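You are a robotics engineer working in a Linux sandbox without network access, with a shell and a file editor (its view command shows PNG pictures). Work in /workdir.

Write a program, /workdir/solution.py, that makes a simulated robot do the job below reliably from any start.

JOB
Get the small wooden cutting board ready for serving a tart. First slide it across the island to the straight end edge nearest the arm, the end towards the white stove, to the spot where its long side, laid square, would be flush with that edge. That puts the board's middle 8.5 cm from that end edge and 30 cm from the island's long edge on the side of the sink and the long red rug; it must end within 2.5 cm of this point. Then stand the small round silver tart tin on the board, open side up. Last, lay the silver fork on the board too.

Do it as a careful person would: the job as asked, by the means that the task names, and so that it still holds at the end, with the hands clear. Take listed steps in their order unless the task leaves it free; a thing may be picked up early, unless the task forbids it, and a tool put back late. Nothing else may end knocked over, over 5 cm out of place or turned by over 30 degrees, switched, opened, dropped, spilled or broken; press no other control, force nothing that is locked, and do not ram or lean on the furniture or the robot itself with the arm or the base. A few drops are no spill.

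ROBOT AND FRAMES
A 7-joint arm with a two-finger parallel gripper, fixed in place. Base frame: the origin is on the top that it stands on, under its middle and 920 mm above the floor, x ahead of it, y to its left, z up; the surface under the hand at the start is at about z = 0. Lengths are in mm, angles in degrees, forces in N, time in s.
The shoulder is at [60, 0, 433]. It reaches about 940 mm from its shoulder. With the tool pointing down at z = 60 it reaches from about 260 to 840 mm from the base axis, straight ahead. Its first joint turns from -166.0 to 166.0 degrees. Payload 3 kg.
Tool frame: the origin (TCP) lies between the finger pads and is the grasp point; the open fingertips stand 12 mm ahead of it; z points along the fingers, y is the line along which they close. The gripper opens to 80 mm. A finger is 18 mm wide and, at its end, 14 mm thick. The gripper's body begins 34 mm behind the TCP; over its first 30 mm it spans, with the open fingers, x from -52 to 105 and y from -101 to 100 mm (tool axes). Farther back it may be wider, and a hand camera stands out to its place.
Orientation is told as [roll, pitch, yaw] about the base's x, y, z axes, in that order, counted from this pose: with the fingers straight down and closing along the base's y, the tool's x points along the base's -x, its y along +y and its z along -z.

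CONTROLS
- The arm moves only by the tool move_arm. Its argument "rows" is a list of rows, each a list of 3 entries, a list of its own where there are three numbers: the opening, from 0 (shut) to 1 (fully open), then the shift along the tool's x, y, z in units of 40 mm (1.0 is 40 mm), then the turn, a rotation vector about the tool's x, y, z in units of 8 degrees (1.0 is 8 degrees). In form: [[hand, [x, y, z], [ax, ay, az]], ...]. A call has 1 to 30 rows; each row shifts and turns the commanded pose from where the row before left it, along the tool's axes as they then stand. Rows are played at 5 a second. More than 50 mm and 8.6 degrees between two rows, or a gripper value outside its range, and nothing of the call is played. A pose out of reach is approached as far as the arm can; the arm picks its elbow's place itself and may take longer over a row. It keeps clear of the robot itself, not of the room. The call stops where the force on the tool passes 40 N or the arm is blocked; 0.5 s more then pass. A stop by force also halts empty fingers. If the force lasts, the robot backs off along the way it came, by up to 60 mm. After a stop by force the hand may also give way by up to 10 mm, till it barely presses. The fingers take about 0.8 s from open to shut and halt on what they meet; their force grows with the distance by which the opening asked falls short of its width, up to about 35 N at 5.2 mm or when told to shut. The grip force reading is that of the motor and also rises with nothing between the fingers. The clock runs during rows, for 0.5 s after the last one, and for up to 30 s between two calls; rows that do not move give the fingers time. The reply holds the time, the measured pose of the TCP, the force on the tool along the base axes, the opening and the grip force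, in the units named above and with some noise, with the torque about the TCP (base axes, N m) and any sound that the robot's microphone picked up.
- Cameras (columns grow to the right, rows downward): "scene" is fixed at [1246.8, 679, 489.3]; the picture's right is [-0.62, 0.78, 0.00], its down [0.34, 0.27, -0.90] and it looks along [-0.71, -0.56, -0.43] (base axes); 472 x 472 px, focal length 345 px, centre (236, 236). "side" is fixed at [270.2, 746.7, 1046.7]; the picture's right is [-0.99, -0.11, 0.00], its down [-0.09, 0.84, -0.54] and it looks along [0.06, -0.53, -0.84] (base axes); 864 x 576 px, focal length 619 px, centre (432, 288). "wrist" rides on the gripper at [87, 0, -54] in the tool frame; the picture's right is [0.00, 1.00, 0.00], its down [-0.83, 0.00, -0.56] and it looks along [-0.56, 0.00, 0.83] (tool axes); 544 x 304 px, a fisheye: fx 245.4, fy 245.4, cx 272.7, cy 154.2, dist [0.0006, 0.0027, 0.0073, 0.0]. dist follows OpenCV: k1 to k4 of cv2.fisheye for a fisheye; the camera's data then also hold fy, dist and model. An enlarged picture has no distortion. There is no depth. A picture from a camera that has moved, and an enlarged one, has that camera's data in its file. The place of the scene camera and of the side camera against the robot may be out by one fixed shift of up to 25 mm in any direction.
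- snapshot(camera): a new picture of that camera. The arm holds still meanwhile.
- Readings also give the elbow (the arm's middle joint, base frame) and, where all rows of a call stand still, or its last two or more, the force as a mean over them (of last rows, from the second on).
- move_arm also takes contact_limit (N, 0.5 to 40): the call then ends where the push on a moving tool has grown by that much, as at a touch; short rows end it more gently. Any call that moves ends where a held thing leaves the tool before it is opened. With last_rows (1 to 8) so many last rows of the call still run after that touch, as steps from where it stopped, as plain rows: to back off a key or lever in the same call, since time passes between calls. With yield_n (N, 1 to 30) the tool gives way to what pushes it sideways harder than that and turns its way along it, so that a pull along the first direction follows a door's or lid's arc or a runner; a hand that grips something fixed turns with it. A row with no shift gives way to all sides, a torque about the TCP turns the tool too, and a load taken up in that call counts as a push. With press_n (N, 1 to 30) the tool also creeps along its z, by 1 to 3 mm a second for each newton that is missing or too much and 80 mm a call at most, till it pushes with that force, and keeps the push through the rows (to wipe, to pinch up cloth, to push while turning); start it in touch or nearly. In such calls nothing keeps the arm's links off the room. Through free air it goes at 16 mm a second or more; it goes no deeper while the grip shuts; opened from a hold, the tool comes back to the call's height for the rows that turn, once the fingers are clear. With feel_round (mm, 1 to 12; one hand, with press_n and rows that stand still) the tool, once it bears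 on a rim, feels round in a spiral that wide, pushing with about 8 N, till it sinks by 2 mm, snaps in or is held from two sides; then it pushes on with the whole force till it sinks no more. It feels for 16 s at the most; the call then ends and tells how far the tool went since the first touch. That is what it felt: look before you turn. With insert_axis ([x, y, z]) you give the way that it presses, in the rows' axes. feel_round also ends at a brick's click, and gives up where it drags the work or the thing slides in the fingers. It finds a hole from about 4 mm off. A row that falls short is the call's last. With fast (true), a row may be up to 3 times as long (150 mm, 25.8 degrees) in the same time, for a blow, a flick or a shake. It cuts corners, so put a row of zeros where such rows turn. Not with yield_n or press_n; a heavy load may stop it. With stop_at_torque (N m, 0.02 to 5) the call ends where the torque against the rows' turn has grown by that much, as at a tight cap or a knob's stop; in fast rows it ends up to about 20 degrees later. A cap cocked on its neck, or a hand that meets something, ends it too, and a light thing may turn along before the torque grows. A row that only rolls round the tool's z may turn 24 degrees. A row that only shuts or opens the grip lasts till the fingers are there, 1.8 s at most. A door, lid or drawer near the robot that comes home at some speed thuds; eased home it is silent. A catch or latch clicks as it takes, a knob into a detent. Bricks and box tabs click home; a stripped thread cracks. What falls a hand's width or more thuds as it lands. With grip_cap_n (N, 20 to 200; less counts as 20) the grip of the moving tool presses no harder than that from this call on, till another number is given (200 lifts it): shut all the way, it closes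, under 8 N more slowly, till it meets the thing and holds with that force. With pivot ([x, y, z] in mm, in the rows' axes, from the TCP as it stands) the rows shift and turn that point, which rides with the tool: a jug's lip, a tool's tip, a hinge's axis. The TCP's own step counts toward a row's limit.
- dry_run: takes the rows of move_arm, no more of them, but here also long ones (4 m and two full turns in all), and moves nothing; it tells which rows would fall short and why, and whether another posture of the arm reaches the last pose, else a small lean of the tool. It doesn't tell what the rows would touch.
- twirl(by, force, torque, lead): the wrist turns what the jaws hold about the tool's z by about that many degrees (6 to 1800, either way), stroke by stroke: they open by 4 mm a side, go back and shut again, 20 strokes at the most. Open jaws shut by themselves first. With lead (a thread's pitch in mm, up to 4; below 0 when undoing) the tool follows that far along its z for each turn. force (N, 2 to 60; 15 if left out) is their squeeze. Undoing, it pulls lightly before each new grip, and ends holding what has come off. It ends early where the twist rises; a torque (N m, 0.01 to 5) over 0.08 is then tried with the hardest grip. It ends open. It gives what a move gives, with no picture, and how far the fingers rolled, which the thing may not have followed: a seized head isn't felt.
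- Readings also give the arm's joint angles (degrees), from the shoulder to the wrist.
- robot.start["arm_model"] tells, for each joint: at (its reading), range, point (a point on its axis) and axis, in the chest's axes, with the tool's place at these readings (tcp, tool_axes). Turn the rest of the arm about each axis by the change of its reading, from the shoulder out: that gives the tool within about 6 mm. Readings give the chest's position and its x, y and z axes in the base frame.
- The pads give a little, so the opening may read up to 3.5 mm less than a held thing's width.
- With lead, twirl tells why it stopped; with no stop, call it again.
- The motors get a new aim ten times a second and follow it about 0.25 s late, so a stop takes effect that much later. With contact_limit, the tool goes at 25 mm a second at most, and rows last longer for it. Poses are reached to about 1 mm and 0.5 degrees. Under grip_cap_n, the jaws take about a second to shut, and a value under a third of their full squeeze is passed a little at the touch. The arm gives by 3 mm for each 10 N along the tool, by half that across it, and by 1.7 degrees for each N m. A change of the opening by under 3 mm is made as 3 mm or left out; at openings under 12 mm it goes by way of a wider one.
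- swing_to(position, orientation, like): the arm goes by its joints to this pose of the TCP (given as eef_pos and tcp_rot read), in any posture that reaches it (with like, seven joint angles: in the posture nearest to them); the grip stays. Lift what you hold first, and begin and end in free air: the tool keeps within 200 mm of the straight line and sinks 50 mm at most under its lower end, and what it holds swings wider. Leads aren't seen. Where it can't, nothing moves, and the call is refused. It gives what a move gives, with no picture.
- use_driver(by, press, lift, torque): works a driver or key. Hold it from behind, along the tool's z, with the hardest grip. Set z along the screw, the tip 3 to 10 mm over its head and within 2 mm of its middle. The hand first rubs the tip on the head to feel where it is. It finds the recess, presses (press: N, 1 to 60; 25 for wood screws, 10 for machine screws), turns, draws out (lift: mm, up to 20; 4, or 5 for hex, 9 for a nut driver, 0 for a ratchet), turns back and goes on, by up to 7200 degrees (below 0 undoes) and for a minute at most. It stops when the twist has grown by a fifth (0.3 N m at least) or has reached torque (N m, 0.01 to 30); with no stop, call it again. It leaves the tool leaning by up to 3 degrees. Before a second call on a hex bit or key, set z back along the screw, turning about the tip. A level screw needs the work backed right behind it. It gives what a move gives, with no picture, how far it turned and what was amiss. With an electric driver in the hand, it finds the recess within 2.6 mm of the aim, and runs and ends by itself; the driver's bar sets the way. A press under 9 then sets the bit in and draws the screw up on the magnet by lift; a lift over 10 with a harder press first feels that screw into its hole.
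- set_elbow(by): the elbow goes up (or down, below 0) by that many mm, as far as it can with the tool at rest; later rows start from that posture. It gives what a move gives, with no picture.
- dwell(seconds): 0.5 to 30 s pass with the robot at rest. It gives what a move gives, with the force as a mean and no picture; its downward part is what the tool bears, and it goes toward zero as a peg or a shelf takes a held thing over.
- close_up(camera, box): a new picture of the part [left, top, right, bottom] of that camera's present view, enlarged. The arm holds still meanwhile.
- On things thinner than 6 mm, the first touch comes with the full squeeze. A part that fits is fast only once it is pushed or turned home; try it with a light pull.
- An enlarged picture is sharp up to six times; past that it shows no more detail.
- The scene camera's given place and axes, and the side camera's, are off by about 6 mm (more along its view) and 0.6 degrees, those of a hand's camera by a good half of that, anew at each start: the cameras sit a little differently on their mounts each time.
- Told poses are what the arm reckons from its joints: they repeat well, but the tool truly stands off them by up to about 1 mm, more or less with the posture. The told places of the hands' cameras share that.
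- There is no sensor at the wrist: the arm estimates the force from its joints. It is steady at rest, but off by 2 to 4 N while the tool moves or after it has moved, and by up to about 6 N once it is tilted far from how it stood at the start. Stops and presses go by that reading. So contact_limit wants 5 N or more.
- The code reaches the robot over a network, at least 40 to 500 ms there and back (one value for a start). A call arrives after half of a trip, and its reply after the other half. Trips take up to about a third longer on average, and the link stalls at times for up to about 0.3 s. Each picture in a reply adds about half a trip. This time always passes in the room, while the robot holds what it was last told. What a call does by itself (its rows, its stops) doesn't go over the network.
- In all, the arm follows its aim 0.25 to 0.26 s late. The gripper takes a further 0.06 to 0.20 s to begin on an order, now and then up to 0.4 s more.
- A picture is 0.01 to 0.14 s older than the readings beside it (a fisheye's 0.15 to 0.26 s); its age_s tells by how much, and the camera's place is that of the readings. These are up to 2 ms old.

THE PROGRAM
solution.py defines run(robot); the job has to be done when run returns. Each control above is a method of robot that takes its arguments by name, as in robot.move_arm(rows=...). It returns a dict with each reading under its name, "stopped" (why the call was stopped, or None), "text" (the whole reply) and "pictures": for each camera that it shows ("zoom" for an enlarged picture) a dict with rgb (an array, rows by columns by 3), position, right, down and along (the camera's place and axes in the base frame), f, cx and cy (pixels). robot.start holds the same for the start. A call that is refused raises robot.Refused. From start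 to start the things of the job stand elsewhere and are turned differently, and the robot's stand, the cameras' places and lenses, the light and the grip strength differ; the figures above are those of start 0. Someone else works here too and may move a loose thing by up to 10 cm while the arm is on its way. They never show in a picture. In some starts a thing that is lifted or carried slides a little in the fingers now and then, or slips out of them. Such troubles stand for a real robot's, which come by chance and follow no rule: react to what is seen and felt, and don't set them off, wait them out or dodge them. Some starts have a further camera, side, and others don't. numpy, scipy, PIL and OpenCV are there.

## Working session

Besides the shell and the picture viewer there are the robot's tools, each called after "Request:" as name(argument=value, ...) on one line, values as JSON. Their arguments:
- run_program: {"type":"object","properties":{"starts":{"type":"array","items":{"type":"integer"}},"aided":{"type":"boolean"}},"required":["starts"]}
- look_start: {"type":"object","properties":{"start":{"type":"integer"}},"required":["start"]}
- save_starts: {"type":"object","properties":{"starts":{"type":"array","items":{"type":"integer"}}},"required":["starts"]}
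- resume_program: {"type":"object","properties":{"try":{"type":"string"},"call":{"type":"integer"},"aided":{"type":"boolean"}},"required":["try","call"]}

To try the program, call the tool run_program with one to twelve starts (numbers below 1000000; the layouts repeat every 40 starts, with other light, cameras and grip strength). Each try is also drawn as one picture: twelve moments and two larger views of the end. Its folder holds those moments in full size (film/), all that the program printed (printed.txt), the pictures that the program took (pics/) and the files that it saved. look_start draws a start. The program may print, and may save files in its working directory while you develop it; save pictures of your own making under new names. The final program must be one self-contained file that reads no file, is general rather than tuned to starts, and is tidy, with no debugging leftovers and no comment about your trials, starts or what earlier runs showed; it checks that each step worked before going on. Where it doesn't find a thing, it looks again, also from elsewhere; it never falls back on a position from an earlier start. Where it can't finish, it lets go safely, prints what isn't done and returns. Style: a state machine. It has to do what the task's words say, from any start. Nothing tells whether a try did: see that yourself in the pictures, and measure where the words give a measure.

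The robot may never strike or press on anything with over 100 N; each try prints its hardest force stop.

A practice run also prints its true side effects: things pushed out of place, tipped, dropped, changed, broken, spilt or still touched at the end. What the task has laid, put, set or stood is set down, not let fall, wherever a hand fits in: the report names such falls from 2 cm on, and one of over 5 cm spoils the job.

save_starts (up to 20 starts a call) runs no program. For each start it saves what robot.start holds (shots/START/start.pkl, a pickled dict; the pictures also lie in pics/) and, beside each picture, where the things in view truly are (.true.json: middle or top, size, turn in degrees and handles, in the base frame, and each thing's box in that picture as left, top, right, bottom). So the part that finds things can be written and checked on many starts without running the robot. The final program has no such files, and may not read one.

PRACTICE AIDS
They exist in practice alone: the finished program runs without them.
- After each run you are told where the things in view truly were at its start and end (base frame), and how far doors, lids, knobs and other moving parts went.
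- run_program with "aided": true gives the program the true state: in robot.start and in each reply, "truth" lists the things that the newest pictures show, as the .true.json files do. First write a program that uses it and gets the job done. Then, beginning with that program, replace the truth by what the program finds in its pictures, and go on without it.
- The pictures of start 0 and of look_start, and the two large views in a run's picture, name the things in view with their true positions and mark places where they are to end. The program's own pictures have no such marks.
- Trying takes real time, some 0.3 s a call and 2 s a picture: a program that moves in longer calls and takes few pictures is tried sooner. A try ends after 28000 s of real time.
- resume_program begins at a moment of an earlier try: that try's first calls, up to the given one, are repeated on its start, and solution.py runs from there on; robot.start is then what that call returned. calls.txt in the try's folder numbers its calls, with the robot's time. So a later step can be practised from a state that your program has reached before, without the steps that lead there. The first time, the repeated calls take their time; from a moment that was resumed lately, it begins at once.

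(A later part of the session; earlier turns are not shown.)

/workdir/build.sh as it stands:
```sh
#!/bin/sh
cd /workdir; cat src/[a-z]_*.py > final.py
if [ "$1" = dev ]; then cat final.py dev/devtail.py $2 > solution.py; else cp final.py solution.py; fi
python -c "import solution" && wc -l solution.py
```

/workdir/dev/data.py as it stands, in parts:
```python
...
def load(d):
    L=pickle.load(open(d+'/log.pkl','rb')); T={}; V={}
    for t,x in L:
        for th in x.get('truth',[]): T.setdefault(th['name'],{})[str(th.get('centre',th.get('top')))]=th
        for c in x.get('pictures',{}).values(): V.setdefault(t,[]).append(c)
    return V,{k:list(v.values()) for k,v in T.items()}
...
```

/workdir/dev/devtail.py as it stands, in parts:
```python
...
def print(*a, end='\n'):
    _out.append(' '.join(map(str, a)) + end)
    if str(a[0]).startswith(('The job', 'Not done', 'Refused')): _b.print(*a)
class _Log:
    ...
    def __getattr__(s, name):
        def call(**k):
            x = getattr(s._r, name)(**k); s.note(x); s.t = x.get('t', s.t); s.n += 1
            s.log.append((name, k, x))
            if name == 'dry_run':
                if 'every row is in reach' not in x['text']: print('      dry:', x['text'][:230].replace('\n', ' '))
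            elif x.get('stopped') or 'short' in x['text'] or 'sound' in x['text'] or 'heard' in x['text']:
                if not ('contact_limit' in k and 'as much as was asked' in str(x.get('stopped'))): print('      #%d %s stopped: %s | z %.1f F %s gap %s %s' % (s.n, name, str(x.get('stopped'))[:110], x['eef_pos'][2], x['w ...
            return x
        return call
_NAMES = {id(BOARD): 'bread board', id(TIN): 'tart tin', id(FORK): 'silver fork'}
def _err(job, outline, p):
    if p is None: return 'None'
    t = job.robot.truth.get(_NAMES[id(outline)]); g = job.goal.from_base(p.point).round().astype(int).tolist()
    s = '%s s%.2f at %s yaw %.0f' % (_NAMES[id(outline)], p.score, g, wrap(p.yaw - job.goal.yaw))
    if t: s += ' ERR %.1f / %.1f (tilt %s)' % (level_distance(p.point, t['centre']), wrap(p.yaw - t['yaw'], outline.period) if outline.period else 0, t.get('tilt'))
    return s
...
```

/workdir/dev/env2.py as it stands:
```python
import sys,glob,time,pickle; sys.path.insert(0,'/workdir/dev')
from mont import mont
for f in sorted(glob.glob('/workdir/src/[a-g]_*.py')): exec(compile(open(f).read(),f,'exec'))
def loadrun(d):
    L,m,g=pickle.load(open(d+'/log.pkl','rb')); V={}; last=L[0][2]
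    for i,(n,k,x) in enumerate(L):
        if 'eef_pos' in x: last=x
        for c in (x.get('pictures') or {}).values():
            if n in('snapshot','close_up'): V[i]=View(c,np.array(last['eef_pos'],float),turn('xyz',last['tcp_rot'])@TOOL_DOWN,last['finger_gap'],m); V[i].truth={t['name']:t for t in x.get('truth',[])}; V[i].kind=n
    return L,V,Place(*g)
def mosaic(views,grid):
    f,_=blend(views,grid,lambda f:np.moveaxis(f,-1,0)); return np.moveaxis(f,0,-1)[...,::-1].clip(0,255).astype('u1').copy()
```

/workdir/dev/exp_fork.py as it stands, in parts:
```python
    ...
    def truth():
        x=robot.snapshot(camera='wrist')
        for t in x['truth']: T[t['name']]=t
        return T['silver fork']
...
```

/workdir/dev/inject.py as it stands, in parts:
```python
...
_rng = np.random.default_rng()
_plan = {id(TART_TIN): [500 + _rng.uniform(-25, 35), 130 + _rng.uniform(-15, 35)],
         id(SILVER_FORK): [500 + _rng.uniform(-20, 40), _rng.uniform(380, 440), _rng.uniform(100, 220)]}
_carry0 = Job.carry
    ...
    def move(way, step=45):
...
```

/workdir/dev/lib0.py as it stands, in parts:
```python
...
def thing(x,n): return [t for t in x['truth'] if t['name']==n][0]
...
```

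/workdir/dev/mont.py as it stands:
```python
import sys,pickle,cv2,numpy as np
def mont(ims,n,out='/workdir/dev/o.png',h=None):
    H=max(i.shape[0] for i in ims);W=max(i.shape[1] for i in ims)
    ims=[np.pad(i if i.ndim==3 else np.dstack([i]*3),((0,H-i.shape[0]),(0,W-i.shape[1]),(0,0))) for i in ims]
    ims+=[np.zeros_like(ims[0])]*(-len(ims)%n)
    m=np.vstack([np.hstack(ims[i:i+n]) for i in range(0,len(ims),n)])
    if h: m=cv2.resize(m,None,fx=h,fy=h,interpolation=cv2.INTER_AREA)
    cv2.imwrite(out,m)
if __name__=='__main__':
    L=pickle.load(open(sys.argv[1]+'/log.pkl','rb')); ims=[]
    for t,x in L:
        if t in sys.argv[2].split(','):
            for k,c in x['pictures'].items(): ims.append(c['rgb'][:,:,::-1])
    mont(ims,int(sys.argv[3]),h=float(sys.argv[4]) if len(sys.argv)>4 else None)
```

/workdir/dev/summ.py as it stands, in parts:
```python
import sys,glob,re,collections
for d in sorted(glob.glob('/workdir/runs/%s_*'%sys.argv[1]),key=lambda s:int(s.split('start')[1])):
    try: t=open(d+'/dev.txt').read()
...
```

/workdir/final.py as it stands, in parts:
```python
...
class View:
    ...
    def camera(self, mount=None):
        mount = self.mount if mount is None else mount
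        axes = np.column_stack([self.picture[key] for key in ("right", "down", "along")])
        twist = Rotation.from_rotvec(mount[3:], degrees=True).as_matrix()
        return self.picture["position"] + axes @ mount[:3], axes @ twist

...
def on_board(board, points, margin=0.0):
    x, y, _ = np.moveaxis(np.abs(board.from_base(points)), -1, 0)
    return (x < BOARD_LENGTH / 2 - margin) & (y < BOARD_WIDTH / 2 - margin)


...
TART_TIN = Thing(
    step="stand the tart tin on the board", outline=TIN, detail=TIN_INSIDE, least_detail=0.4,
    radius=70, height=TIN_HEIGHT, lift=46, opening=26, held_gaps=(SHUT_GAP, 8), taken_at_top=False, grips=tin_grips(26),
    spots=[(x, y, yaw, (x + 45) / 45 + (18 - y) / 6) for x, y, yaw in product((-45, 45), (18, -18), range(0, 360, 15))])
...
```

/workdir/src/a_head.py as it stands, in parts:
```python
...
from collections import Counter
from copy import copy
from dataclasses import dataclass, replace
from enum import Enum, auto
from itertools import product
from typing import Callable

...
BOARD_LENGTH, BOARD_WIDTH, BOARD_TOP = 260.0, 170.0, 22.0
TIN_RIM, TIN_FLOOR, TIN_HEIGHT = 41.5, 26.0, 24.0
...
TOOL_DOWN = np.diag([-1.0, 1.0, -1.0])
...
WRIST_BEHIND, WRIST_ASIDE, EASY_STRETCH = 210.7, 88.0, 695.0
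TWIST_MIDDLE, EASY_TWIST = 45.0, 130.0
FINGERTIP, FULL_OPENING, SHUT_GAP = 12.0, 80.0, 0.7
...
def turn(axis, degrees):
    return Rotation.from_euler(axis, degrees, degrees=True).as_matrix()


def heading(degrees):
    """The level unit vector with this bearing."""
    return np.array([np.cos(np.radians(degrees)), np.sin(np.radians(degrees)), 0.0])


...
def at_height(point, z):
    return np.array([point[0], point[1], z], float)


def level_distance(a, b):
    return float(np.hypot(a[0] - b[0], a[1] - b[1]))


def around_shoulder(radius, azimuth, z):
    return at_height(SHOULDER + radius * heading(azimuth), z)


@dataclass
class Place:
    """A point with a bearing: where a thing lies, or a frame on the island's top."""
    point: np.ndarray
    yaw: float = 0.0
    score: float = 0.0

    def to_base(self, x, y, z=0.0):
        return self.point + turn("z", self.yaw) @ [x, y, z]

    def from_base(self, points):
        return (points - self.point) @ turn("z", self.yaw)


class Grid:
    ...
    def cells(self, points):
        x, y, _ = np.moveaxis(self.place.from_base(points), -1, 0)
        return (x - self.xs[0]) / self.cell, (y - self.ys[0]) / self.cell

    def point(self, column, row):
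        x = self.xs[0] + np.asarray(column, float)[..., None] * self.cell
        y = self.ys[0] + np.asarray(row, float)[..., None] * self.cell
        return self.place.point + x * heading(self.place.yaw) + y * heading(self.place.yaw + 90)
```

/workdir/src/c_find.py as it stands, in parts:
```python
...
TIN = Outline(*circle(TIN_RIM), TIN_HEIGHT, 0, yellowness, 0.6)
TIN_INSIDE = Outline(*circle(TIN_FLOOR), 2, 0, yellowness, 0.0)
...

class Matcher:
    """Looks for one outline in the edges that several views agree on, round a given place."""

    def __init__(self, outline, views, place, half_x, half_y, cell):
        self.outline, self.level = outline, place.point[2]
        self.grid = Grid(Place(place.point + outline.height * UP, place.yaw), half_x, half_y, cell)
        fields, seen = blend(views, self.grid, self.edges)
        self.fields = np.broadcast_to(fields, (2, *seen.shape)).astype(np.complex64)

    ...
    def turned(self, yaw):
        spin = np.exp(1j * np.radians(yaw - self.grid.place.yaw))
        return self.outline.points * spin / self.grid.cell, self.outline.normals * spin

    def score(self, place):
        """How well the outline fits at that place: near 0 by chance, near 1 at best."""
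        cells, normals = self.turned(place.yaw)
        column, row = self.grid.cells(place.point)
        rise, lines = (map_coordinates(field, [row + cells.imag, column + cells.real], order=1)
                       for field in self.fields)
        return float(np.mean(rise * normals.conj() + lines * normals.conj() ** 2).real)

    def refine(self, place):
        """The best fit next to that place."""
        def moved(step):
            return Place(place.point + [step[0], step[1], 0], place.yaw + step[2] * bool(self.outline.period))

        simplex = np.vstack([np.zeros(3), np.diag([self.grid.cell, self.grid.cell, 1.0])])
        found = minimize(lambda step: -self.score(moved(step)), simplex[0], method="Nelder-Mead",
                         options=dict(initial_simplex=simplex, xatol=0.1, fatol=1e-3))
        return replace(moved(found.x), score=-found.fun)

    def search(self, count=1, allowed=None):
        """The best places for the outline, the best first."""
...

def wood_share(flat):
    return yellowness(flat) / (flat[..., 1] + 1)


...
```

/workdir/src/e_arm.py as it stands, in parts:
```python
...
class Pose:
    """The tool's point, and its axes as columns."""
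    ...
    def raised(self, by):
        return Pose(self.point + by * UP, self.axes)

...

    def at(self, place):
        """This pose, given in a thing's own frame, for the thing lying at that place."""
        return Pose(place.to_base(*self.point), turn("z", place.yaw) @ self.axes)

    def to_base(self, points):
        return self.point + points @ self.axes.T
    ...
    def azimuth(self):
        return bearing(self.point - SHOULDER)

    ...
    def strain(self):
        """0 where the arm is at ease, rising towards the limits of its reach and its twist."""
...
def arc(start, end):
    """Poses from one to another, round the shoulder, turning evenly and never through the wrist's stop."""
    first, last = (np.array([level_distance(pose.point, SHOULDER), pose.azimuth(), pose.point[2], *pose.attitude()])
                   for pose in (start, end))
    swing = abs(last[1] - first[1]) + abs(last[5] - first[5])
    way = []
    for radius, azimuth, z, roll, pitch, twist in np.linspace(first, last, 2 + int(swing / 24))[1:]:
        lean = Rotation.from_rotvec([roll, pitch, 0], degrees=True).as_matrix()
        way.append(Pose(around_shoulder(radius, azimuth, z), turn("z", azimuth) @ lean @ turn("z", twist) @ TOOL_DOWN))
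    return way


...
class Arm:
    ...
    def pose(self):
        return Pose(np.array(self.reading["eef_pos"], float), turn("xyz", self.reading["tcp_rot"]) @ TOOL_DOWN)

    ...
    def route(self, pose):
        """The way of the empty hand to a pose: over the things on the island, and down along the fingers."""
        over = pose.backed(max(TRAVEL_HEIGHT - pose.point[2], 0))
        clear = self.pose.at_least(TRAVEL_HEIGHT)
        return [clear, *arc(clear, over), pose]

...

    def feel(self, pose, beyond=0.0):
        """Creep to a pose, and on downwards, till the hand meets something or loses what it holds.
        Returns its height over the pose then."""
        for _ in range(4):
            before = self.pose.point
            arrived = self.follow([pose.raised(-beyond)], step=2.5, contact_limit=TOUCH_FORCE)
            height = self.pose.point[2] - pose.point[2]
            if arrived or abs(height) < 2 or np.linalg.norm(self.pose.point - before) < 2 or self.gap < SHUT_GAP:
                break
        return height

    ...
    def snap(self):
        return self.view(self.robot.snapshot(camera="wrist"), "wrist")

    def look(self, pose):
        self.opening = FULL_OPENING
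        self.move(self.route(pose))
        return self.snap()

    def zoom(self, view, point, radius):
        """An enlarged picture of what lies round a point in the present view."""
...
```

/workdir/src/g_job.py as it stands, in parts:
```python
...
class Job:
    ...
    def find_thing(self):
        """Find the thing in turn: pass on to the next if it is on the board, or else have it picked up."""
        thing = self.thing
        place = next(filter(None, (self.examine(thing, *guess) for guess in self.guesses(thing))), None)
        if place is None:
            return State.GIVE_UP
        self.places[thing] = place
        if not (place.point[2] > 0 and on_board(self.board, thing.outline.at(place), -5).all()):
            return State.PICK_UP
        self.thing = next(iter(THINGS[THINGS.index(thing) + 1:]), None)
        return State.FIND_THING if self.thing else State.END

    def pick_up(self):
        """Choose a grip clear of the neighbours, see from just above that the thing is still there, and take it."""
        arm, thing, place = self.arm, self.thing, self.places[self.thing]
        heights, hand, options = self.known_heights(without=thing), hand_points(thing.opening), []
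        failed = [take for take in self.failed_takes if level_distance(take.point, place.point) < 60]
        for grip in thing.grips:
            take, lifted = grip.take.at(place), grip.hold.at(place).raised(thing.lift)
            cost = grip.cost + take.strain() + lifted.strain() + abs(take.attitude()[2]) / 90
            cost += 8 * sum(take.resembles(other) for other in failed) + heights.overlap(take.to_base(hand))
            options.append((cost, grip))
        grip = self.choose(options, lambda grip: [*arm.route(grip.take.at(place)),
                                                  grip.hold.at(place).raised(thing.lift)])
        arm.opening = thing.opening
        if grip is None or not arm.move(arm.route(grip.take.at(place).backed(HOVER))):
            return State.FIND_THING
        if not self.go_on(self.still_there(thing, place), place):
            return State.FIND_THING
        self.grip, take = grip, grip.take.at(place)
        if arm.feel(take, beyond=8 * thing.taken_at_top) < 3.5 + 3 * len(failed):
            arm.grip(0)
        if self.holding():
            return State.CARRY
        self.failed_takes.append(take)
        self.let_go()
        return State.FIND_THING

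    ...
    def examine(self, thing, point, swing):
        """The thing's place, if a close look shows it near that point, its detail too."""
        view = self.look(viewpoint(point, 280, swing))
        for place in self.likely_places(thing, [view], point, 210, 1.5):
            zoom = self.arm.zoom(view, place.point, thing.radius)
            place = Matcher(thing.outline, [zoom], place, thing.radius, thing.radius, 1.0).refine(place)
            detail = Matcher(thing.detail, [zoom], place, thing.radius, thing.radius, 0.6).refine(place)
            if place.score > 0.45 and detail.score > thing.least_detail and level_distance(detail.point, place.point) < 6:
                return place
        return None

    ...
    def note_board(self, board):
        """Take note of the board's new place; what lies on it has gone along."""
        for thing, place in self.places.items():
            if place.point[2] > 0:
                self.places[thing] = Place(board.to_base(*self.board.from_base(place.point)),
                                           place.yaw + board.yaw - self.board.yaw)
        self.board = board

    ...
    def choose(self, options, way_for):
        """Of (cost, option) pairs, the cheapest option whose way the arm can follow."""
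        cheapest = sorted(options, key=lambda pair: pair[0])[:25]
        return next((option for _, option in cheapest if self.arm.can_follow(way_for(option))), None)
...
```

```bash
cd /workdir && python - <<'E'
import pickle,glob,numpy as np
for d in sorted(glob.glob('runs/01[2-6]_*')):
    L,m,g=pickle.load(open(d+'/log.pkl','rb'))
    q=np.array([x['joint angles'] for n,k,x in L if 'joint angles' in x]); e=np.array([x['elbow'] for n,k,x in L if 'elbow' in x])
    print(d[5:],'q1',q[:,0].min().round(),q[:,0].max().round(),'q2',q[:,1].min().round(),q[:,1].max().round(),'q3',q[:,2].min().round(),q[:,2].max().round(),'elbow zmin',e[:,2].min().round())
L,m,g=pickle.load(open('runs/016_start46/log.pkl','rb'))
for i,(n,k,x) in enumerate(L[:45]):
    if 'joint angles' in x: print(i,np.round(x['eef_pos']),np.round(x['tcp_rot']),np.round(x['joint angles']),np.round(x['elbow']))
E
```

```text
012_start12 q1 -3.0 79.0 q2 -26.0 86.0 q3 -60.0 29.0 elbow zmin 382.0
012_start14 q1 -88.0 34.0 q2 -23.0 81.0 q3 -3.0 61.0 elbow zmin 404.0
012_start3 q1 -42.0 72.0 q2 -19.0 79.0 q3 -10.0 51.0 elbow zmin 417.0
012_start4 q1 -24.0 84.0 q2 -15.0 79.0 q3 -34.0 36.0 elbow zmin 413.0
012_start5 q1 -91.0 31.0 q2 -25.0 76.0 q3 -0.0 65.0 elbow zmin 439.0
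012_start9 q1 -31.0 62.0 q2 -16.0 84.0 q3 -18.0 38.0 elbow zmin 386.0
013_start1 q1 -13.0 86.0 q2 -22.0 74.0 q3 -53.0 11.0 elbow zmin 448.0
013_start12 q1 -5.0 78.0 q2 -26.0 85.0 q3 -59.0 38.0 elbow zmin 385.0
013_start2 q1 -36.0 58.0 q2 -17.0 78.0 q3 -15.0 44.0 elbow zmin 418.0
013_start6 q1 -31.0 75.0 q2 -15.0 78.0 q3 -28.0 34.0 elbow zmin 418.0
013_start7 q1 -14.0 76.0 q2 -19.0 81.0 q3 -49.0 12.0 elbow zmin 401.0
013_start8 q1 -35.0 69.0 q2 -18.0 79.0 q3 -14.0 42.0 elbow zmin 414.0
014_start10 q1 -11.0 75.0 q2 -19.0 76.0 q3 -48.0 21.0 elbow zmin 431.0
014_start11 q1 -37.0 57.0 q2 -18.0 76.0 q3 -12.0 49.0 elbow zmin 432.0
014_start13 q1 -25.0 74.0 q2 -15.0 77.0 q3 -31.0 35.0 elbow zmin 423.0
014_start15 q1 -16.0 75.0 q2 -18.0 70.0 q3 -46.0 18.0 elbow zmin 462.0
014_start16 q1 -93.0 45.0 q2 -22.0 81.0 q3 -16.0 58.0 elbow zmin 408.0
014_start17 q1 -18.0 71.0 q2 -20.0 80.0 q3 -49.0 23.0 elbow zmin 409.0
014_start18 q1 -25.0 64.0 q2 -15.0 79.0 q3 -27.0 33.0 elbow zmin 412.0
014_start19 q1 -3.0 76.0 q2 -25.0 82.0 q3 -58.0 14.0 elbow zmin 402.0
015_start46 q1 -164.0 1.0 q2 -95.0 22.0 q3 21.0 155.0 elbow zmin 366.0
015_start47 q1 -21.0 72.0 q2 -18.0 82.0 q3 -42.0 20.0 elbow zmin 395.0
015_start49 q1 -16.0 62.0 q2 -18.0 87.0 q3 -44.0 15.0 elbow zmin 376.0
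015_start55 q1 -21.0 72.0 q2 -17.0 75.0 q3 -40.0 25.0 elbow zmin 438.0
016_start46 q1 -164.0 1.0 q2 -95.0 23.0 q3 21.0 155.0 elbow zmin 365.0
016_start47 q1 -18.0 72.0 q2 -18.0 85.0 q3 -42.0 21.0 elbow zmin 380.0
016_start49 q1 -17.0 66.0 q2 -18.0 86.0 q3 -47.0 15.0 elbow zmin 377.0
016_start55 q1 -20.0 72.0 q2 -17.0 74.0 q3 -40.0 25.0 elbow zmin 439.0
0 [ 534. -143.  271.] [ 0. -0.  0.] [-55.   7.  38. 138.  -7.  36. -12.] [161. -57. 738.]
1 [ 533. -143.  300.] [ 0. -0.  0.] [-55.   3.  38. 137.  -3.  40. -15.] [148. -37. 746.]
2 [ 323. -313.  404.] [  0.  16. -50.] [-72. -14.  21. 134.   4.  74.  -4.] [ 89.   8. 758.]
4 [463. -71. 404.] [  0.  16. -10.] [-51. -16.  39. 134.   9.  75.  -8.] [ 83.  53. 754.]
6 [414. 204. 404.] [-0. 16. 30.] [-29. -23.  55. 134.  16.  77. -15.] [ 24.  98. 743.]
8 [199. 383. 404.] [ 0. 16. 70.] [  1. -30.  63. 133.  24.  80. -22.] [-69.  72. 724.]
10 [447. 472. 328.] [ 0.  5. 51.] [-76. -36. 118. 105.  34.  67. -22.] [ 79. 228. 666.]
12 [327. 593. 328.] [-0.  5. 66.] [-70. -40. 125.  95.  33.  69. -20.] [ 43. 247. 646.]
14 [130. 401. 318.] [-0.  5. 80.] [-40.  23. 119. 148. -26.  52.  19.] [173.   1. 739.]
17 [113. 414.  68.] [ 0.  0. 45.] [-59. -38. 154. 139.  71.  17. -15.] [-40. 236. 636.]
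18 [116. 414.  35.] [-0.  0. 45.] [-59. -45. 155. 135.  80.  18. -22.] [-52. 255. 604.]
20 [116. 414.  35.] [ 0. -0. 45.] [-59. -45. 155. 135.  80.  17. -22.] [-52. 255. 604.]
21 [416. 517.  35.] [-0. -0. 45.] [-86. -67. 139.  97.  63.  42. -25.] [ 90. 318. 500.]
22 [418. 516.  80.] [-0.  0. 45.] [-83. -62. 136. 101.  61.  45. -24.] [ 80. 311. 530.]
23 [416. 517.  85.] [-0.  0. 45.] [-82. -61. 135. 101.  60.  45. -24.] [ 77. 310. 533.]
24 [416. 507. 318.] [ 0.  5. 55.] [-72. -40. 117. 103.  38.  68. -24.] [ 59. 244. 650.]
26 [488. 510. 352.] [ 0. 10. 50.] [-88. -47. 120.  83.  38.  83. -21.] [121. 263. 617.]
28 [664. 282. 352.] [-0. 10. 25.] [-111.  -50.  116.   82.   41.   85.  -22.] [226. 221. 607.]
30 [723.  58. 352.] [-0. 10.  5.] [-130.  -53.  112.   82.   45.   87.  -24.] [291. 160. 600.]
32 [ 703. -172.  352.] [  0.  10. -15.] [-149.  -54.  111.   82.   46.   88.  -24.] [334.  74. 595.]
34 [ 614. -366.  352.] [  0.  10. -34.] [-164.  -73.   90.   80.   68.  102.  -32.] [373.   5. 525.]
35 [ 614. -366.  352.] [ -0.  10. -34.] [-164.  -72.   91.   80.   66.  100.  -32.] [372.   5. 530.]
37 [834. -79. 227.] [ 0. -0. -6.] [-153.  -83.  102.   56.   77.   84.  -22.] [378.  70. 456.]
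41 [ 826. -118.   54.] [ 22.   0. -45.] [-159.  -90.  118.   62.  100.   64.   -3.] [381.  45. 392.]
43 [ 836. -109.   23.] [ 22.  -0. -45.] [-162.  -95.  119.   53.  100.   61.    0.] [378.  27. 365.]
44 [ 837. -108.   25.] [ 23.  -0. -45.] [-162.  -95.  119.   54.  101.   61.   -1.] [379.  27. 367.]
```

```bash
cd /workdir && cat > dev/t_tilt.py <<'E'
exec(open('/workdir/dev/env2.py').read())
tiles=[]
for d in ('016_start46','016_start49','016_start55','015_start47'):
    L,V,goal=loadrun('/workdir/runs/'+d)
    for i,v in V.items():
        if v.kind=='close_up':
            t=v.truth.get('tart tin')
            if t and t.get('tilt',0)>3 or not t:
                im=cv2.resize(v.picture['rgb'][...,::-1],(200,200)); cv2.putText(im,'%s %d %s'%(d[-2:],i,t and t['tilt']),(3,15),0,.5,(0,255,0),1); tiles.append(im)
tiles=tiles[:30]
while len(tiles)%6: tiles.append(tiles[0]*0)
cv2.imwrite('/workdir/dev/o.png',np.vstack([np.hstack(tiles[i:i+6]) for i in range(0,len(tiles),6)]))
E
python dev/t_tilt.py
```

```text
(no output)
```

View /workdir/dev/o.png

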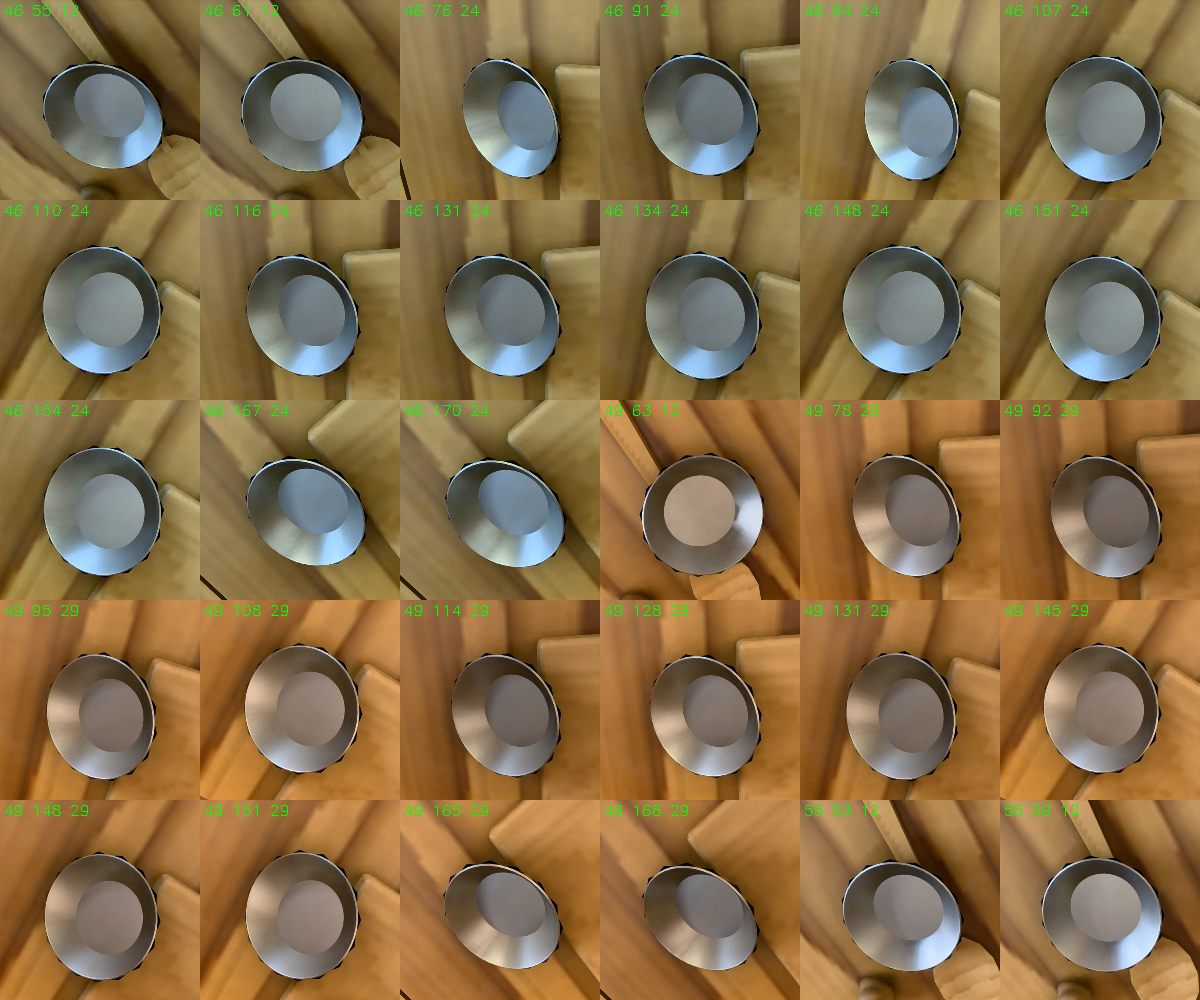

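```bash
cd /workdir && python - <<'E'
def sub(f,a,b):
    s=open(f).read(); assert s.count(a)==1,(f,a,s.count(a)); open(f,'w').write(s.replace(a,b))
f='src/a_head.py'
sub(f,'from itertools import product\n','from functools import cached_property\nfrom itertools import product\n')
sub(f,'''def heading(degrees):''','''def leaning(about_x, about_y):
    return Rotation.from_rotvec([about_x, about_y, 0], degrees=True).as_matrix()


def heading(degrees):''')
sub(f,'''@dataclass
class Place:
    """A point with a bearing: where a thing lies, or a frame on the island's top."""
    point: np.ndarray
    yaw: float = 0.0
    score: float = 0.0

    def to_base(self, x, y, z=0.0):
        return self.point + turn("z", self.yaw) @ [x, y, z]

    def from_base(self, points):
        return (points - self.point) @ turn("z", self.yaw)
''','''@dataclass(frozen=True)
class Place:
    """A point with a bearing: a frame on the island's top, or the middle of a thing's underside."""
    point: np.ndarray
    yaw: float = 0.0
    score: float = 0.0
    lean: tuple = (0.0, 0.0)

    @cached_property
    def axes(self):
        return leaning(*self.lean) @ turn("z", self.yaw)

    def to_base(self, x, y, z=0.0):
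        return self.point + self.axes @ [x, y, z]

    def from_base(self, points):
        return (points - self.point) @ self.axes

    def board_high(self):
        return self.point[2] >= BOARD_TOP

    def upright(self):
        return Place(at_height(self.point, BOARD_TOP * self.board_high()), self.yaw)
''')
f='src/c_find.py'
sub(f,'''    def at(self, place):
        """Its points in the base frame, at the level that the thing lies on."""
        spots = self.points * np.exp(1j * np.radians(place.yaw))
        return place.point + np.column_stack([spots.real, spots.imag, np.zeros(len(spots))])
''','''    def at(self, place, height=0.0):
        """Its points in the base frame, that high over the thing's underside."""
        return place.to_base(0, 0, height) + np.column_stack([self.points.real, self.points.imag]) @ place.axes.T[:2]
''')
sub(f,'''        self.outline, self.level = outline, place.point[2]
''','''        self.outline, self.level, self.eye = outline, place.point[2], views[0].camera()[0]
''')
sub(f,'''        cells, normals = self.turned(place.yaw)
        column, row = self.grid.cells(place.point)
        rise, lines = (map_coordinates(field, [row + cells.imag, column + cells.real], order=1)
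                       for field in self.fields)
''','''        sight = self.outline.at(place, self.outline.height) - self.eye
        on_grid = self.eye + sight * (self.grid.place.point[2] - self.eye[2]) / sight[:, 2:]
        rise, lines = (map_coordinates(field, self.grid.cells(on_grid)[::-1], order=1) for field in self.fields)
        _, normals = self.turned(place.yaw)
''')
sub(f,'''        def moved(step):
            return Place(place.point + [step[0], step[1], 0], place.yaw + step[2] * bool(self.outline.period))

        simplex = np.vstack([np.zeros(3), np.diag([self.grid.cell, self.grid.cell, 1.0])])
        found = minimize(lambda step: -self.score(moved(step)), simplex[0], method="Nelder-Mead",
                         options=dict(initial_simplex=simplex, xatol=0.1, fatol=1e-3))
        return replace(moved(found.x), score=-found.fun)
''','''        def moved(x, y, yaw):
            return replace(place, point=place.point + [x, y, 0], yaw=place.yaw + yaw * bool(self.outline.period))

        return climb(self.score, moved, np.zeros(3), [self.grid.cell, self.grid.cell, 1.0])
''')
sub(f,'''class Matcher:''','''def climb(score, place_for, start, steps):
    """The place of the best score that small changes of the start's values lead to."""
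    found = minimize(lambda values: -score(place_for(*values)), start, method="Nelder-Mead",
                     options=dict(initial_simplex=np.vstack([start, start + np.diag(steps)]), xatol=0.1, fatol=1e-3))
    return replace(place_for(*found.x), score=-found.fun)


class Matcher:''')
sub(f,'''def wood_share(flat):''','''def find_lean(rim, floor, place):
    """The tin's place from the matchers of its rim and its floor: it may lean on something lower than itself."""
    def leaned(x, y, *lean):
        axis = leaning(*lean)[:, 2]
        foot = at_height(-TIN_HEIGHT * axis, TIN_FLOOR * np.hypot(axis[0], axis[1]))
        return replace(place, point=place.point + [x, y, 0] + foot, lean=lean)

    def score(guess):
        return (rim.score(guess) + floor.score(guess)) / 2

    starts = sorted(product(*[range(-6, 7, 3)] * 2, *[range(-28, 29, 7)] * 2), key=lambda start: -score(leaned(*start)))
    best = max((climb(score, leaned, np.array(start), [1, 1, 3, 3]) for start in starts[:6]), key=score)
    return best if 6 < np.hypot(*best.lean) < 45 else place


def wood_share(flat):''')
f='src/e_arm.py'
sub(f,'turn("z", place.yaw) @ self.axes)','place.axes @ self.axes)')
sub(f,'''        lean = Rotation.from_rotvec([roll, pitch, 0], degrees=True).as_matrix()
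        way.append(Pose(around_shoulder(radius, azimuth, z), turn("z", azimuth) @ lean @ turn("z", twist) @ TOOL_DOWN))
''','''        axes = turn("z", azimuth) @ leaning(roll, pitch) @ turn("z", twist) @ TOOL_DOWN
        way.append(Pose(around_shoulder(radius, azimuth, z), axes))
''')
E
cat > dev/t_tilt2.py <<'E'
exec(open('/workdir/dev/env2.py').read())
for d in sys.argv[1:]:
    L,V,goal=loadrun('/workdir/runs/'+d)
    for i,v in V.items():
        if v.kind!='close_up': continue
        # what the zoom was aimed at
        pos,ax=v.camera(); c=v.picture; h,w=c['rgb'].shape[:2]; ray=ax@[(w/2-c['cx'])/c['f'],(h/2-c['cy'])/c['f'],1]
        t=v.truth.get('tart tin'); lev=22.*bool(t and t['centre'][2]>32); p=pos+ray*(lev-pos[2])/ray[2]
        near=t and level_distance(p,t['centre'])<40
        if not near: lev=0.
        pl=Place(at_height(p,lev),goal.yaw); pl=Matcher(TIN,[V[i-1]],pl,80,80,1.5).search(1)[0] if i-1 in V else pl
        t0=time.time()
        rim,fl=Matcher(TIN,[v],pl,70,70,1.0),Matcher(TIN_INSIDE,[v],pl,70,70,0.6)
        a=rim.refine(pl); b=find_lean(rim,fl,a); dd=fl.refine(b)
        print(d[-2:],i,'true tilt',near and t['tilt'],'level %.2f/%.2f'%(a.score,fl.refine(a).score),'lean %.0f'%np.hypot(*b.lean),'%.2f/%.2f'%(rim.score(b),dd.score),'err',near and (b.to_base(0,0,12)-t['centre']).round(1),'%.1fs'%(time.time()-t0))
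E
python dev/t_tilt2.py 016_start46 016_start49 016_start55 015_start47 014_start10
```

```text
46 39 true tilt 0 level 0.89/1.10 lean 0 0.89/1.10 err [-0.2  0.9  0. ] 0.5s
46 55 true tilt 12 level 0.53/0.48 lean 11 0.85/0.97 err [ 1.8  1.  -0.3] 0.5s
46 61 true tilt 12 level 0.69/0.78 lean 11 0.88/1.06 err [ 1.6  1.3 -0.2] 0.5s
46 76 true tilt 24 level 0.36/0.43 lean 22 0.84/0.79 err [ 0.8  1.5 -1.1] 0.5s
46 91 true tilt 24 level 0.42/0.34 lean 23 0.88/0.92 err [ 0.5  1.8 -0.9] 0.5s
46 94 true tilt 24 level 0.39/-0.02 lean 22 0.84/0.89 err [ 0.1  1.2 -1. ] 0.5s
46 107 true tilt 24 level 0.52/0.55 lean 24 0.91/0.96 err [-0.6  1.5 -0.6] 0.5s
46 110 true tilt 24 level 0.56/0.59 lean 23 0.91/0.98 err [-0.6  1.1 -0.7] 0.5s
46 116 true tilt 24 level 0.40/0.33 lean 23 0.87/0.92 err [ 0.5  1.7 -1. ] 0.5s
46 131 true tilt 24 level 0.41/0.33 lean 22 0.87/0.91 err [ 0.8  1.8 -1. ] 0.5s
46 134 true tilt 24 level 0.50/0.46 lean 23 0.90/0.94 err [-0.   1.3 -0.9] 0.5s
46 148 true tilt 24 level 0.54/0.56 lean 23 0.91/0.95 err [-0.4  1.4 -0.7] 0.5s
46 151 true tilt 24 level 0.54/0.59 lean 23 0.91/0.98 err [-0.3  1.  -0.7] 0.5s
46 154 true tilt 24 level 0.56/0.63 lean 23 0.90/0.99 err [-0.8  1.3 -0.8] 0.5s
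46 167 true tilt 24 level 0.41/0.57 lean 22 0.82/0.89 err [ 1.5  1.5 -1. ] 0.5s
46 170 true tilt 24 level 0.40/0.47 lean 23 0.80/0.90 err [ 1.9  1.4 -0.9] 0.4s
49 48 true tilt 0 level 0.87/1.09 lean 0 0.87/1.09 err [-0.8  1.1 -0. ] 0.5s
49 63 true tilt 12 level 0.56/0.69 lean 12 0.85/1.17 err [-0.5  0.9  0.2] 0.5s
49 78 true tilt 29 level 0.39/0.23 lean 27 0.75/0.88 err [-0.   1.5 -1.5] 0.5s
49 92 true tilt 29 level 0.40/-0.06 lean 27 0.76/0.88 err [-0.3  1.5 -1.6] 0.5s
49 95 true tilt 29 level 0.40/0.36 lean 27 0.80/0.90 err [-0.7  1.5 -1.6] 0.5s
49 108 true tilt 29 level 0.49/-0.03 lean 27 0.84/0.91 err [-1.4  1.4 -1.5] 0.5s
49 114 true tilt 29 level 0.40/0.25 lean 27 0.76/0.88 err [ 0.   1.5 -1.5] 0.5s
49 128 true tilt 29 level 0.41/0.44 lean 27 0.77/0.88 err [ 0.1  1.6 -1.5] 0.5s
49 131 true tilt 29 level 0.43/-0.04 lean 27 0.81/0.89 err [-0.8  1.5 -1.6] 0.5s
49 145 true tilt 29 level 0.49/0.49 lean 27 0.84/0.93 err [-1.2  1.2 -1.4] 0.5s
49 148 true tilt 29 level 0.48/0.56 lean 27 0.84/0.95 err [-1.2  1.4 -1.6] 0.5s
49 151 true tilt 29 level 0.48/0.58 lean 27 0.83/0.94 err [-1.5  1.1 -1.6] 0.5s
49 165 true tilt 29 level 0.33/0.31 lean 26 0.76/0.84 err [ 0.6  1.3 -1.7] 0.4s
49 168 true tilt 29 level 0.33/0.30 lean 26 0.77/0.84 err [ 0.4  1.3 -1.8] 0.5s
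55 38 true tilt 0 level 0.90/1.11 lean 0 0.90/1.11 err [-0.4  0.5  0. ] 0.5s
55 53 true tilt 12 level 0.61/0.57 lean 11 0.86/0.99 err [-0.3  1.3 -0.3] 0.5s
55 59 true tilt 12 level 0.73/0.84 lean 11 0.89/1.09 err [-0.5  1.1 -0.3] 0.5s
55 74 true tilt 0 level 0.88/1.11 lean 0 0.88/1.11 err [-2.9  0.5  0. ] 0.5s
55 93 true tilt 0 level 0.88/1.03 lean 0 0.88/1.03 err [-1.5 -0.1  0. ] 0.5s
55 97 true tilt False level 0.21/0.19 lean 41 0.26/0.30 err False 0.5s
55 113 true tilt 0 level 0.88/1.05 lean 0 0.88/1.05 err [-1.2 -0.   0. ] 0.5s
55 117 true tilt False level 0.19/0.20 lean 0 0.19/0.20 err False 0.5s
55 132 true tilt 0 level 0.88/1.05 lean 0 0.88/1.05 err [-1.6 -0.   0. ] 0.5s
55 136 true tilt False level 0.21/0.12 lean 32 0.15/0.24 err False 0.5s
55 151 true tilt 0 level 0.87/1.05 lean 0 0.87/1.05 err [-1.4  0.2  0. ] 0.5s
55 154 true tilt False level 0.23/-0.01 lean 28 0.24/0.11 err False 0.5s
55 170 true tilt 0 level 0.88/1.04 lean 0 0.88/1.04 err [-1.2  0.3  0. ] 0.5s
55 173 true tilt False level 0.15/0.05 lean 19 0.18/0.19 err False 0.4s
47 48 true tilt 0 level 0.90/1.03 lean 0 0.90/1.03 err [-0.5  1.1  0. ] 0.4s
47 63 true tilt 9 level 0.49/0.63 lean 12 0.91/1.18 err [0.1 0.9 1. ] 0.5s
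47 79 true tilt 0 level 0.91/1.08 lean 0 0.91/1.08 err [-0.3  1.2  0. ] 0.5s
10 38 true tilt 0 level 0.89/1.15 lean 0 0.89/1.15 err [-1.   0.7  0. ] 0.5s
10 52 true tilt 0 level 0.89/1.09 lean 0 0.89/1.09 err [-0.9  0.1  0. ] 0.5s
10 66 true tilt 0 level 0.90/1.08 lean 0 0.90/1.08 err [-1.1  0.3  0. ] 0.5s
10 85 true tilt 0 level 0.85/0.92 lean 0 0.85/0.92 err [-2.  -0.2  0. ] 0.5s
10 89 true tilt False level 0.22/0.27 lean 40 0.27/0.30 err False 0.4s
10 104 true tilt 0 level 0.86/0.91 lean 0 0.86/0.91 err [-1.8 -0.3  0. ] 0.5s
10 107 true tilt False level 0.16/0.11 lean 28 0.14/0.21 err False 0.4s
10 113 true tilt False level 0.20/0.12 lean 38 0.26/0.12 err False 0.4s
10 129 true tilt 0 level 0.86/0.91 lean 0 0.86/0.91 err [-1.   0.5  0. ] 0.5s
10 132 true tilt False level 0.10/0.11 lean 41 0.12/0.25 err False 0.5s
```

```bash
cd /workdir && python - <<'E'
def sub(f,a,b):
    s=open(f).read(); assert s.count(a)==1,(f,a,s.count(a)); open(f,'w').write(s.replace(a,b))
sub('src/c_find.py','return best if 6 < np.hypot(*best.lean) < 45 else place','return best if best.score > 0.6 and 6 < np.hypot(*best.lean) < 45 else place')
f='src/g_job.py'
sub(f,'''        if not (place.point[2] > 0 and on_board(self.board, thing.outline.at(place), -5).all()):
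''','''        if any(place.lean) or not (place.board_high() and on_board(self.board, thing.outline.at(place), -5).all()):
''')
sub(f,'''        for grip in thing.grips:
            take, lifted = grip.take.at(place), grip.hold.at(place).raised(thing.lift)
''','''        lifted = Place(place.upright().to_base(0, 0, thing.lift), place.yaw)
        for grip in thing.grips:
            take = grip.take.at(place)
''')
sub(f,'take.strain() + lifted.strain() +','take.strain() + grip.hold.at(lifted).strain() +')
sub(f,'''        grip = self.choose(options, lambda grip: [*arm.route(grip.take.at(place)),
                                                  grip.hold.at(place).raised(thing.lift)])
''','''        grip = self.choose(options, lambda grip: [*arm.route(grip.take.at(place)), grip.hold.at(lifted)])
''')
sub(f,'''        self.grip, take = grip, grip.take.at(place)
''','''        self.grip, self.places[thing], take = grip, place.upright(), grip.take.at(place)
''')
sub(f,'            if place.point[2] > 0:\n','            if place.board_high():\n')
sub(f,'''            place = Matcher(thing.outline, [zoom], place, thing.radius, thing.radius, 1.0).refine(place)
            detail = Matcher(thing.detail, [zoom], place, thing.radius, thing.radius, 0.6).refine(place)
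''','''            outer = Matcher(thing.outline, [zoom], place, thing.radius, thing.radius, 1.0)
            inner = Matcher(thing.detail, [zoom], place, thing.radius, thing.radius, 0.6)
            place = find_lean(outer, inner, outer.refine(place)) if thing is TART_TIN else outer.refine(place)
            detail = inner.refine(place)
''')
f='src/e_arm.py'
sub(f,'''        self.move(self.route(pose))
        return self.snap()
''','''        self.move(self.route(pose))
        self.right_elbow()
        return self.snap()
''')
sub(f,'''    def feel(self, pose, beyond=0.0):''','''    def right_elbow(self):
        """If the elbow has wandered to one side, bring it back over the arm, with the tool where it is."""
        joints = self.reading["joint angles"]
        if abs(joints[2]) > EASY_SWIVEL:
            like = [self.pose.azimuth(), joints[1] * np.cos(np.radians(joints[2])), 0, joints[3], 0, *joints[5:]]
            with suppress(self.robot.Refused):
                self.reading = self.robot.swing_to(position=self.reading["eef_pos"],
                                                   orientation=self.reading["tcp_rot"], like=like)

    def feel(self, pose, beyond=0.0):''')
sub('src/a_head.py','from copy import copy\n','from contextlib import suppress\nfrom copy import copy\n')
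sub('src/a_head.py','TWIST_MIDDLE, EASY_TWIST = 45.0, 130.0','TWIST_MIDDLE, EASY_TWIST, EASY_SWIVEL = 45.0, 130.0, 40.0')
s=open('dev/devtail.py').read()
s=s.replace("""            if name == 'dry_run':""","""            if name == 'swing_to': print('      swing ->', np.round(x['joint angles']).tolist(), 'miss', (np.array(x['eef_pos']) - k['position']).round(1), 't', x['t'], x['stopped'])
            if name == 'dry_run':""")
s=s.replace("    if t: s += ' ERR","    if any(p.lean): s += ' LEAN %.0f' % np.hypot(*p.lean)\n    if t: s += ' ERR")
open('dev/devtail.py','w').write(s)
s=open('dev/inject.py').read()
s=s.replace('130 + _rng.uniform(-15, 35)','130 + _rng.uniform(0, 12)').replace('_rng.uniform(100, 220)','_rng.uniform(90, 170)')
open('dev/inject.py','w').write(s)
E
./build.sh dev dev/inject.py
```

```text
1256 solution.py
```

Request:
run_program(starts=[46,49,56,59], aided=true)

```text
start 46: the program ran to its end; ended at 299 s after 172 calls; force stops 0; side effects: none; picture: runs/017_start46/film.png
truly, at the start (base frame, mm): bread board middle [133.0, 432.0, 11.0], turned -45.0 degrees; island end top [354.0, 57.0, 0.0], turned -45.0 degrees; tart tin middle [863.0, -82.0, 12.0], turned -100.0 degrees; silver fork middle [788.0, -169.0, 5.0], turned 121.0 degrees; walnut middle [556.0, -154.0, 13.0], turned -58.0 degrees; cake plate middle [504.0, -348.0, 17.0], turned -45.0 degrees; cake plate middle [504.0, -348.0, 10.0], turned -45.0 degrees; silver soup spoon middle [672.0, -247.0, 4.0], turned -40.0 degrees; wooden spoon middle [636.0, 29.0, 4.0], turned 40.0 degrees; walnut middle [754.0, 30.0, 13.0], turned -52.0 degrees; dish cloth middle [434.0, 135.0, 1.0], its own corners [[268.0, 125.0, 1.0], [436.0, -27.0, 1.0],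 [591.0, 142.0, 1.0], [423.0, 294.0, 1.0]], 100% lying open; knob middle [149.0, -276.0, 275.0], turned -45.0 degrees; kitchen roll middle [149.0, -276.0, 125.0], turned -45.0 degrees
truly, at the end (base frame, mm): bread board middle [442.0, 544.0, 11.0], turned -45.0 degrees; island end top [354.0, 57.0, 0.0], turned -45.0 degrees; tart tin middle [446.0, 573.0, 34.0], turned -52.0 degrees; silver fork middle [424.0, 487.0, 27.0], turned -44.0 degrees; dish cloth middle [434.0, 135.0, 1.0], its own corners [[268.0, 125.0, 1.0], [436.0, -27.0, 1.0], [591.0, 142.0, 1.0], [423.0, 294.0, 1.0]], 100% lying open
truly, parts that move: top island drawer slides from 0 (shut) to 390 (open) mm: 0 at the start, 0 to 0 on the way, 0 at the end; second island drawer slides from 0 (shut) to 390 (open) mm: 0 at the start, 0 to 0 on the way, 0 at the end
The job is done.

start 49: the program ran to its end; ended at 314 s after 187 calls; force stops 1, the hardest at 40 N; side effects: none; picture: runs/017_start49/film.png
truly, at the start (base frame, mm): bread board middle [315.0, 547.0, 11.0], turned -45.0 degrees; island end top [389.0, 92.0, 0.0], turned -45.0 degrees; tart tin middle [917.0, 26.0, 12.0], turned 168.0 degrees; silver fork middle [799.0, -202.0, 5.0], turned -38.0 degrees; dish cloth middle [469.0, 170.0, 1.0], its own corners [[304.0, 161.0, 1.0], [472.0, 8.0, 1.0], [627.0, 177.0, 1.0], [459.0, 329.0, 1.0]], 100% lying open; wooden spoon middle [672.0, 64.0, 4.0], turned 40.0 degrees
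truly, at the end (base frame, mm): bread board middle [467.0, 574.0, 11.0], turned -44.0 degrees; island end top [389.0, 92.0, 0.0], turned -45.0 degrees; tart tin middle [446.0, 620.0, 34.0], turned -99.0 degrees; silver fork middle [434.0, 531.0, 27.0], turned 135.0 degrees; dish cloth middle [469.0, 170.0, 1.0], its own corners [[304.0, 161.0, 1.0], [472.0, 8.0, 1.0], [627.0, 177.0, 1.0], [459.0, 329.0, 1.0]], 100% lying open
truly, parts that move: top island drawer slides from 0 (shut) to 390 (open) mm: 0 at the start, 0 to 0 on the way, 0 at the end; second island drawer slides from 0 (shut) to 390 (open) mm: 0 at the start, 0 to 0 on the way, 0 at the end
The job is done.

start 56: the program ran to its end; ended at 233 s after 148 calls; force stops 1, the hardest at 40 N; side effects: tart tin tipped; tart tin was let fall 4 cm into its place; picture: runs/017_start56/film.png
truly, at the start (base frame, mm): bread board middle [350.0, 177.0, 11.0], turned -90.0 degrees; island end top [190.0, -210.0, 0.0], turned -90.0 degrees; tart tin middle [539.0, -662.0, 12.0], turned -59.0 degrees; silver fork middle [355.0, -594.0, 5.0], turned 14.0 degrees; dish cloth middle [302.0, -212.0, 1.0], its own corners [[178.0, -101.0, 1.0], [189.0, -328.0, 1.0], [418.0, -318.0, 1.0], [407.0, -92.0, 1.0]], 100% lying open; wooden spoon middle [370.0, -430.0, 4.0], turned -5.0 degrees; walnut middle [184.0, -502.0, 13.0], turned -103.0 degrees; walnut middle [454.0, -512.0, 13.0], turned -97.0 degrees; walnut middle [544.0, -532.0, 13.0], turned -91.0 degrees
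truly, at the end (base frame, mm): bread board middle [584.0, 72.0, 11.0], turned -89.0 degrees; island end top [190.0, -210.0, 0.0], turned -90.0 degrees; tart tin middle [547.0, -137.0, 12.0], turned 12.0 degrees; silver fork middle [355.0, -594.0, 5.0], turned 14.0 degrees; dish cloth middle [302.0, -212.0, 1.0], its own corners [[178.0, -101.0, 1.0], [189.0, -328.0, 1.0], [418.0, -318.0, 1.0], [407.0, -92.0, 1.0]], 100% lying open
truly, parts that move: second island drawer slides from 0 (shut) to 390 (open) mm: 0 at the start, 0 to 0 on the way, 0 at the end
Not done: stand the tart tin on the board; lay the fork on the board.

start 59: the program ran to its end; ended at 399 s after 210 calls; force stops 0; side effects: none; picture: runs/017_start59/film.png
truly, at the start (base frame, mm): bread board middle [359.0, 465.0, 11.0], turned -45.0 degrees; island end top [283.0, 57.0, 0.0], turned -45.0 degrees; tart tin middle [880.0, -8.0, 12.0], turned 71.0 degrees; silver fork middle [735.0, -121.0, 5.0], turned -140.0 degrees; dish cloth middle [363.0, 135.0, 1.0], its own corners [[198.0, 125.0, 1.0], [365.0, -27.0, 1.0], [521.0, 141.0, 1.0], [353.0, 294.0, 1.0]], 100% lying open; wooden spoon middle [566.0, 28.0, 4.0], turned 40.0 degrees; walnut middle [683.0, 30.0, 13.0], turned -52.0 degrees
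truly, at the end (base frame, mm): bread board middle [366.0, 532.0, 11.0], turned -45.0 degrees; island end top [283.0, 57.0, 0.0], turned -45.0 degrees; tart tin middle [347.0, 575.0, 34.0], turned 128.0 degrees; silver fork middle [328.0, 493.0, 27.0], turned -44.0 degrees; dish cloth middle [363.0, 135.0, 1.0], its own corners [[198.0, 125.0, 1.0], [365.0, -27.0, 1.0], [521.0, 141.0, 1.0], [353.0, 294.0, 1.0]], 100% lying open
The job is done.
```

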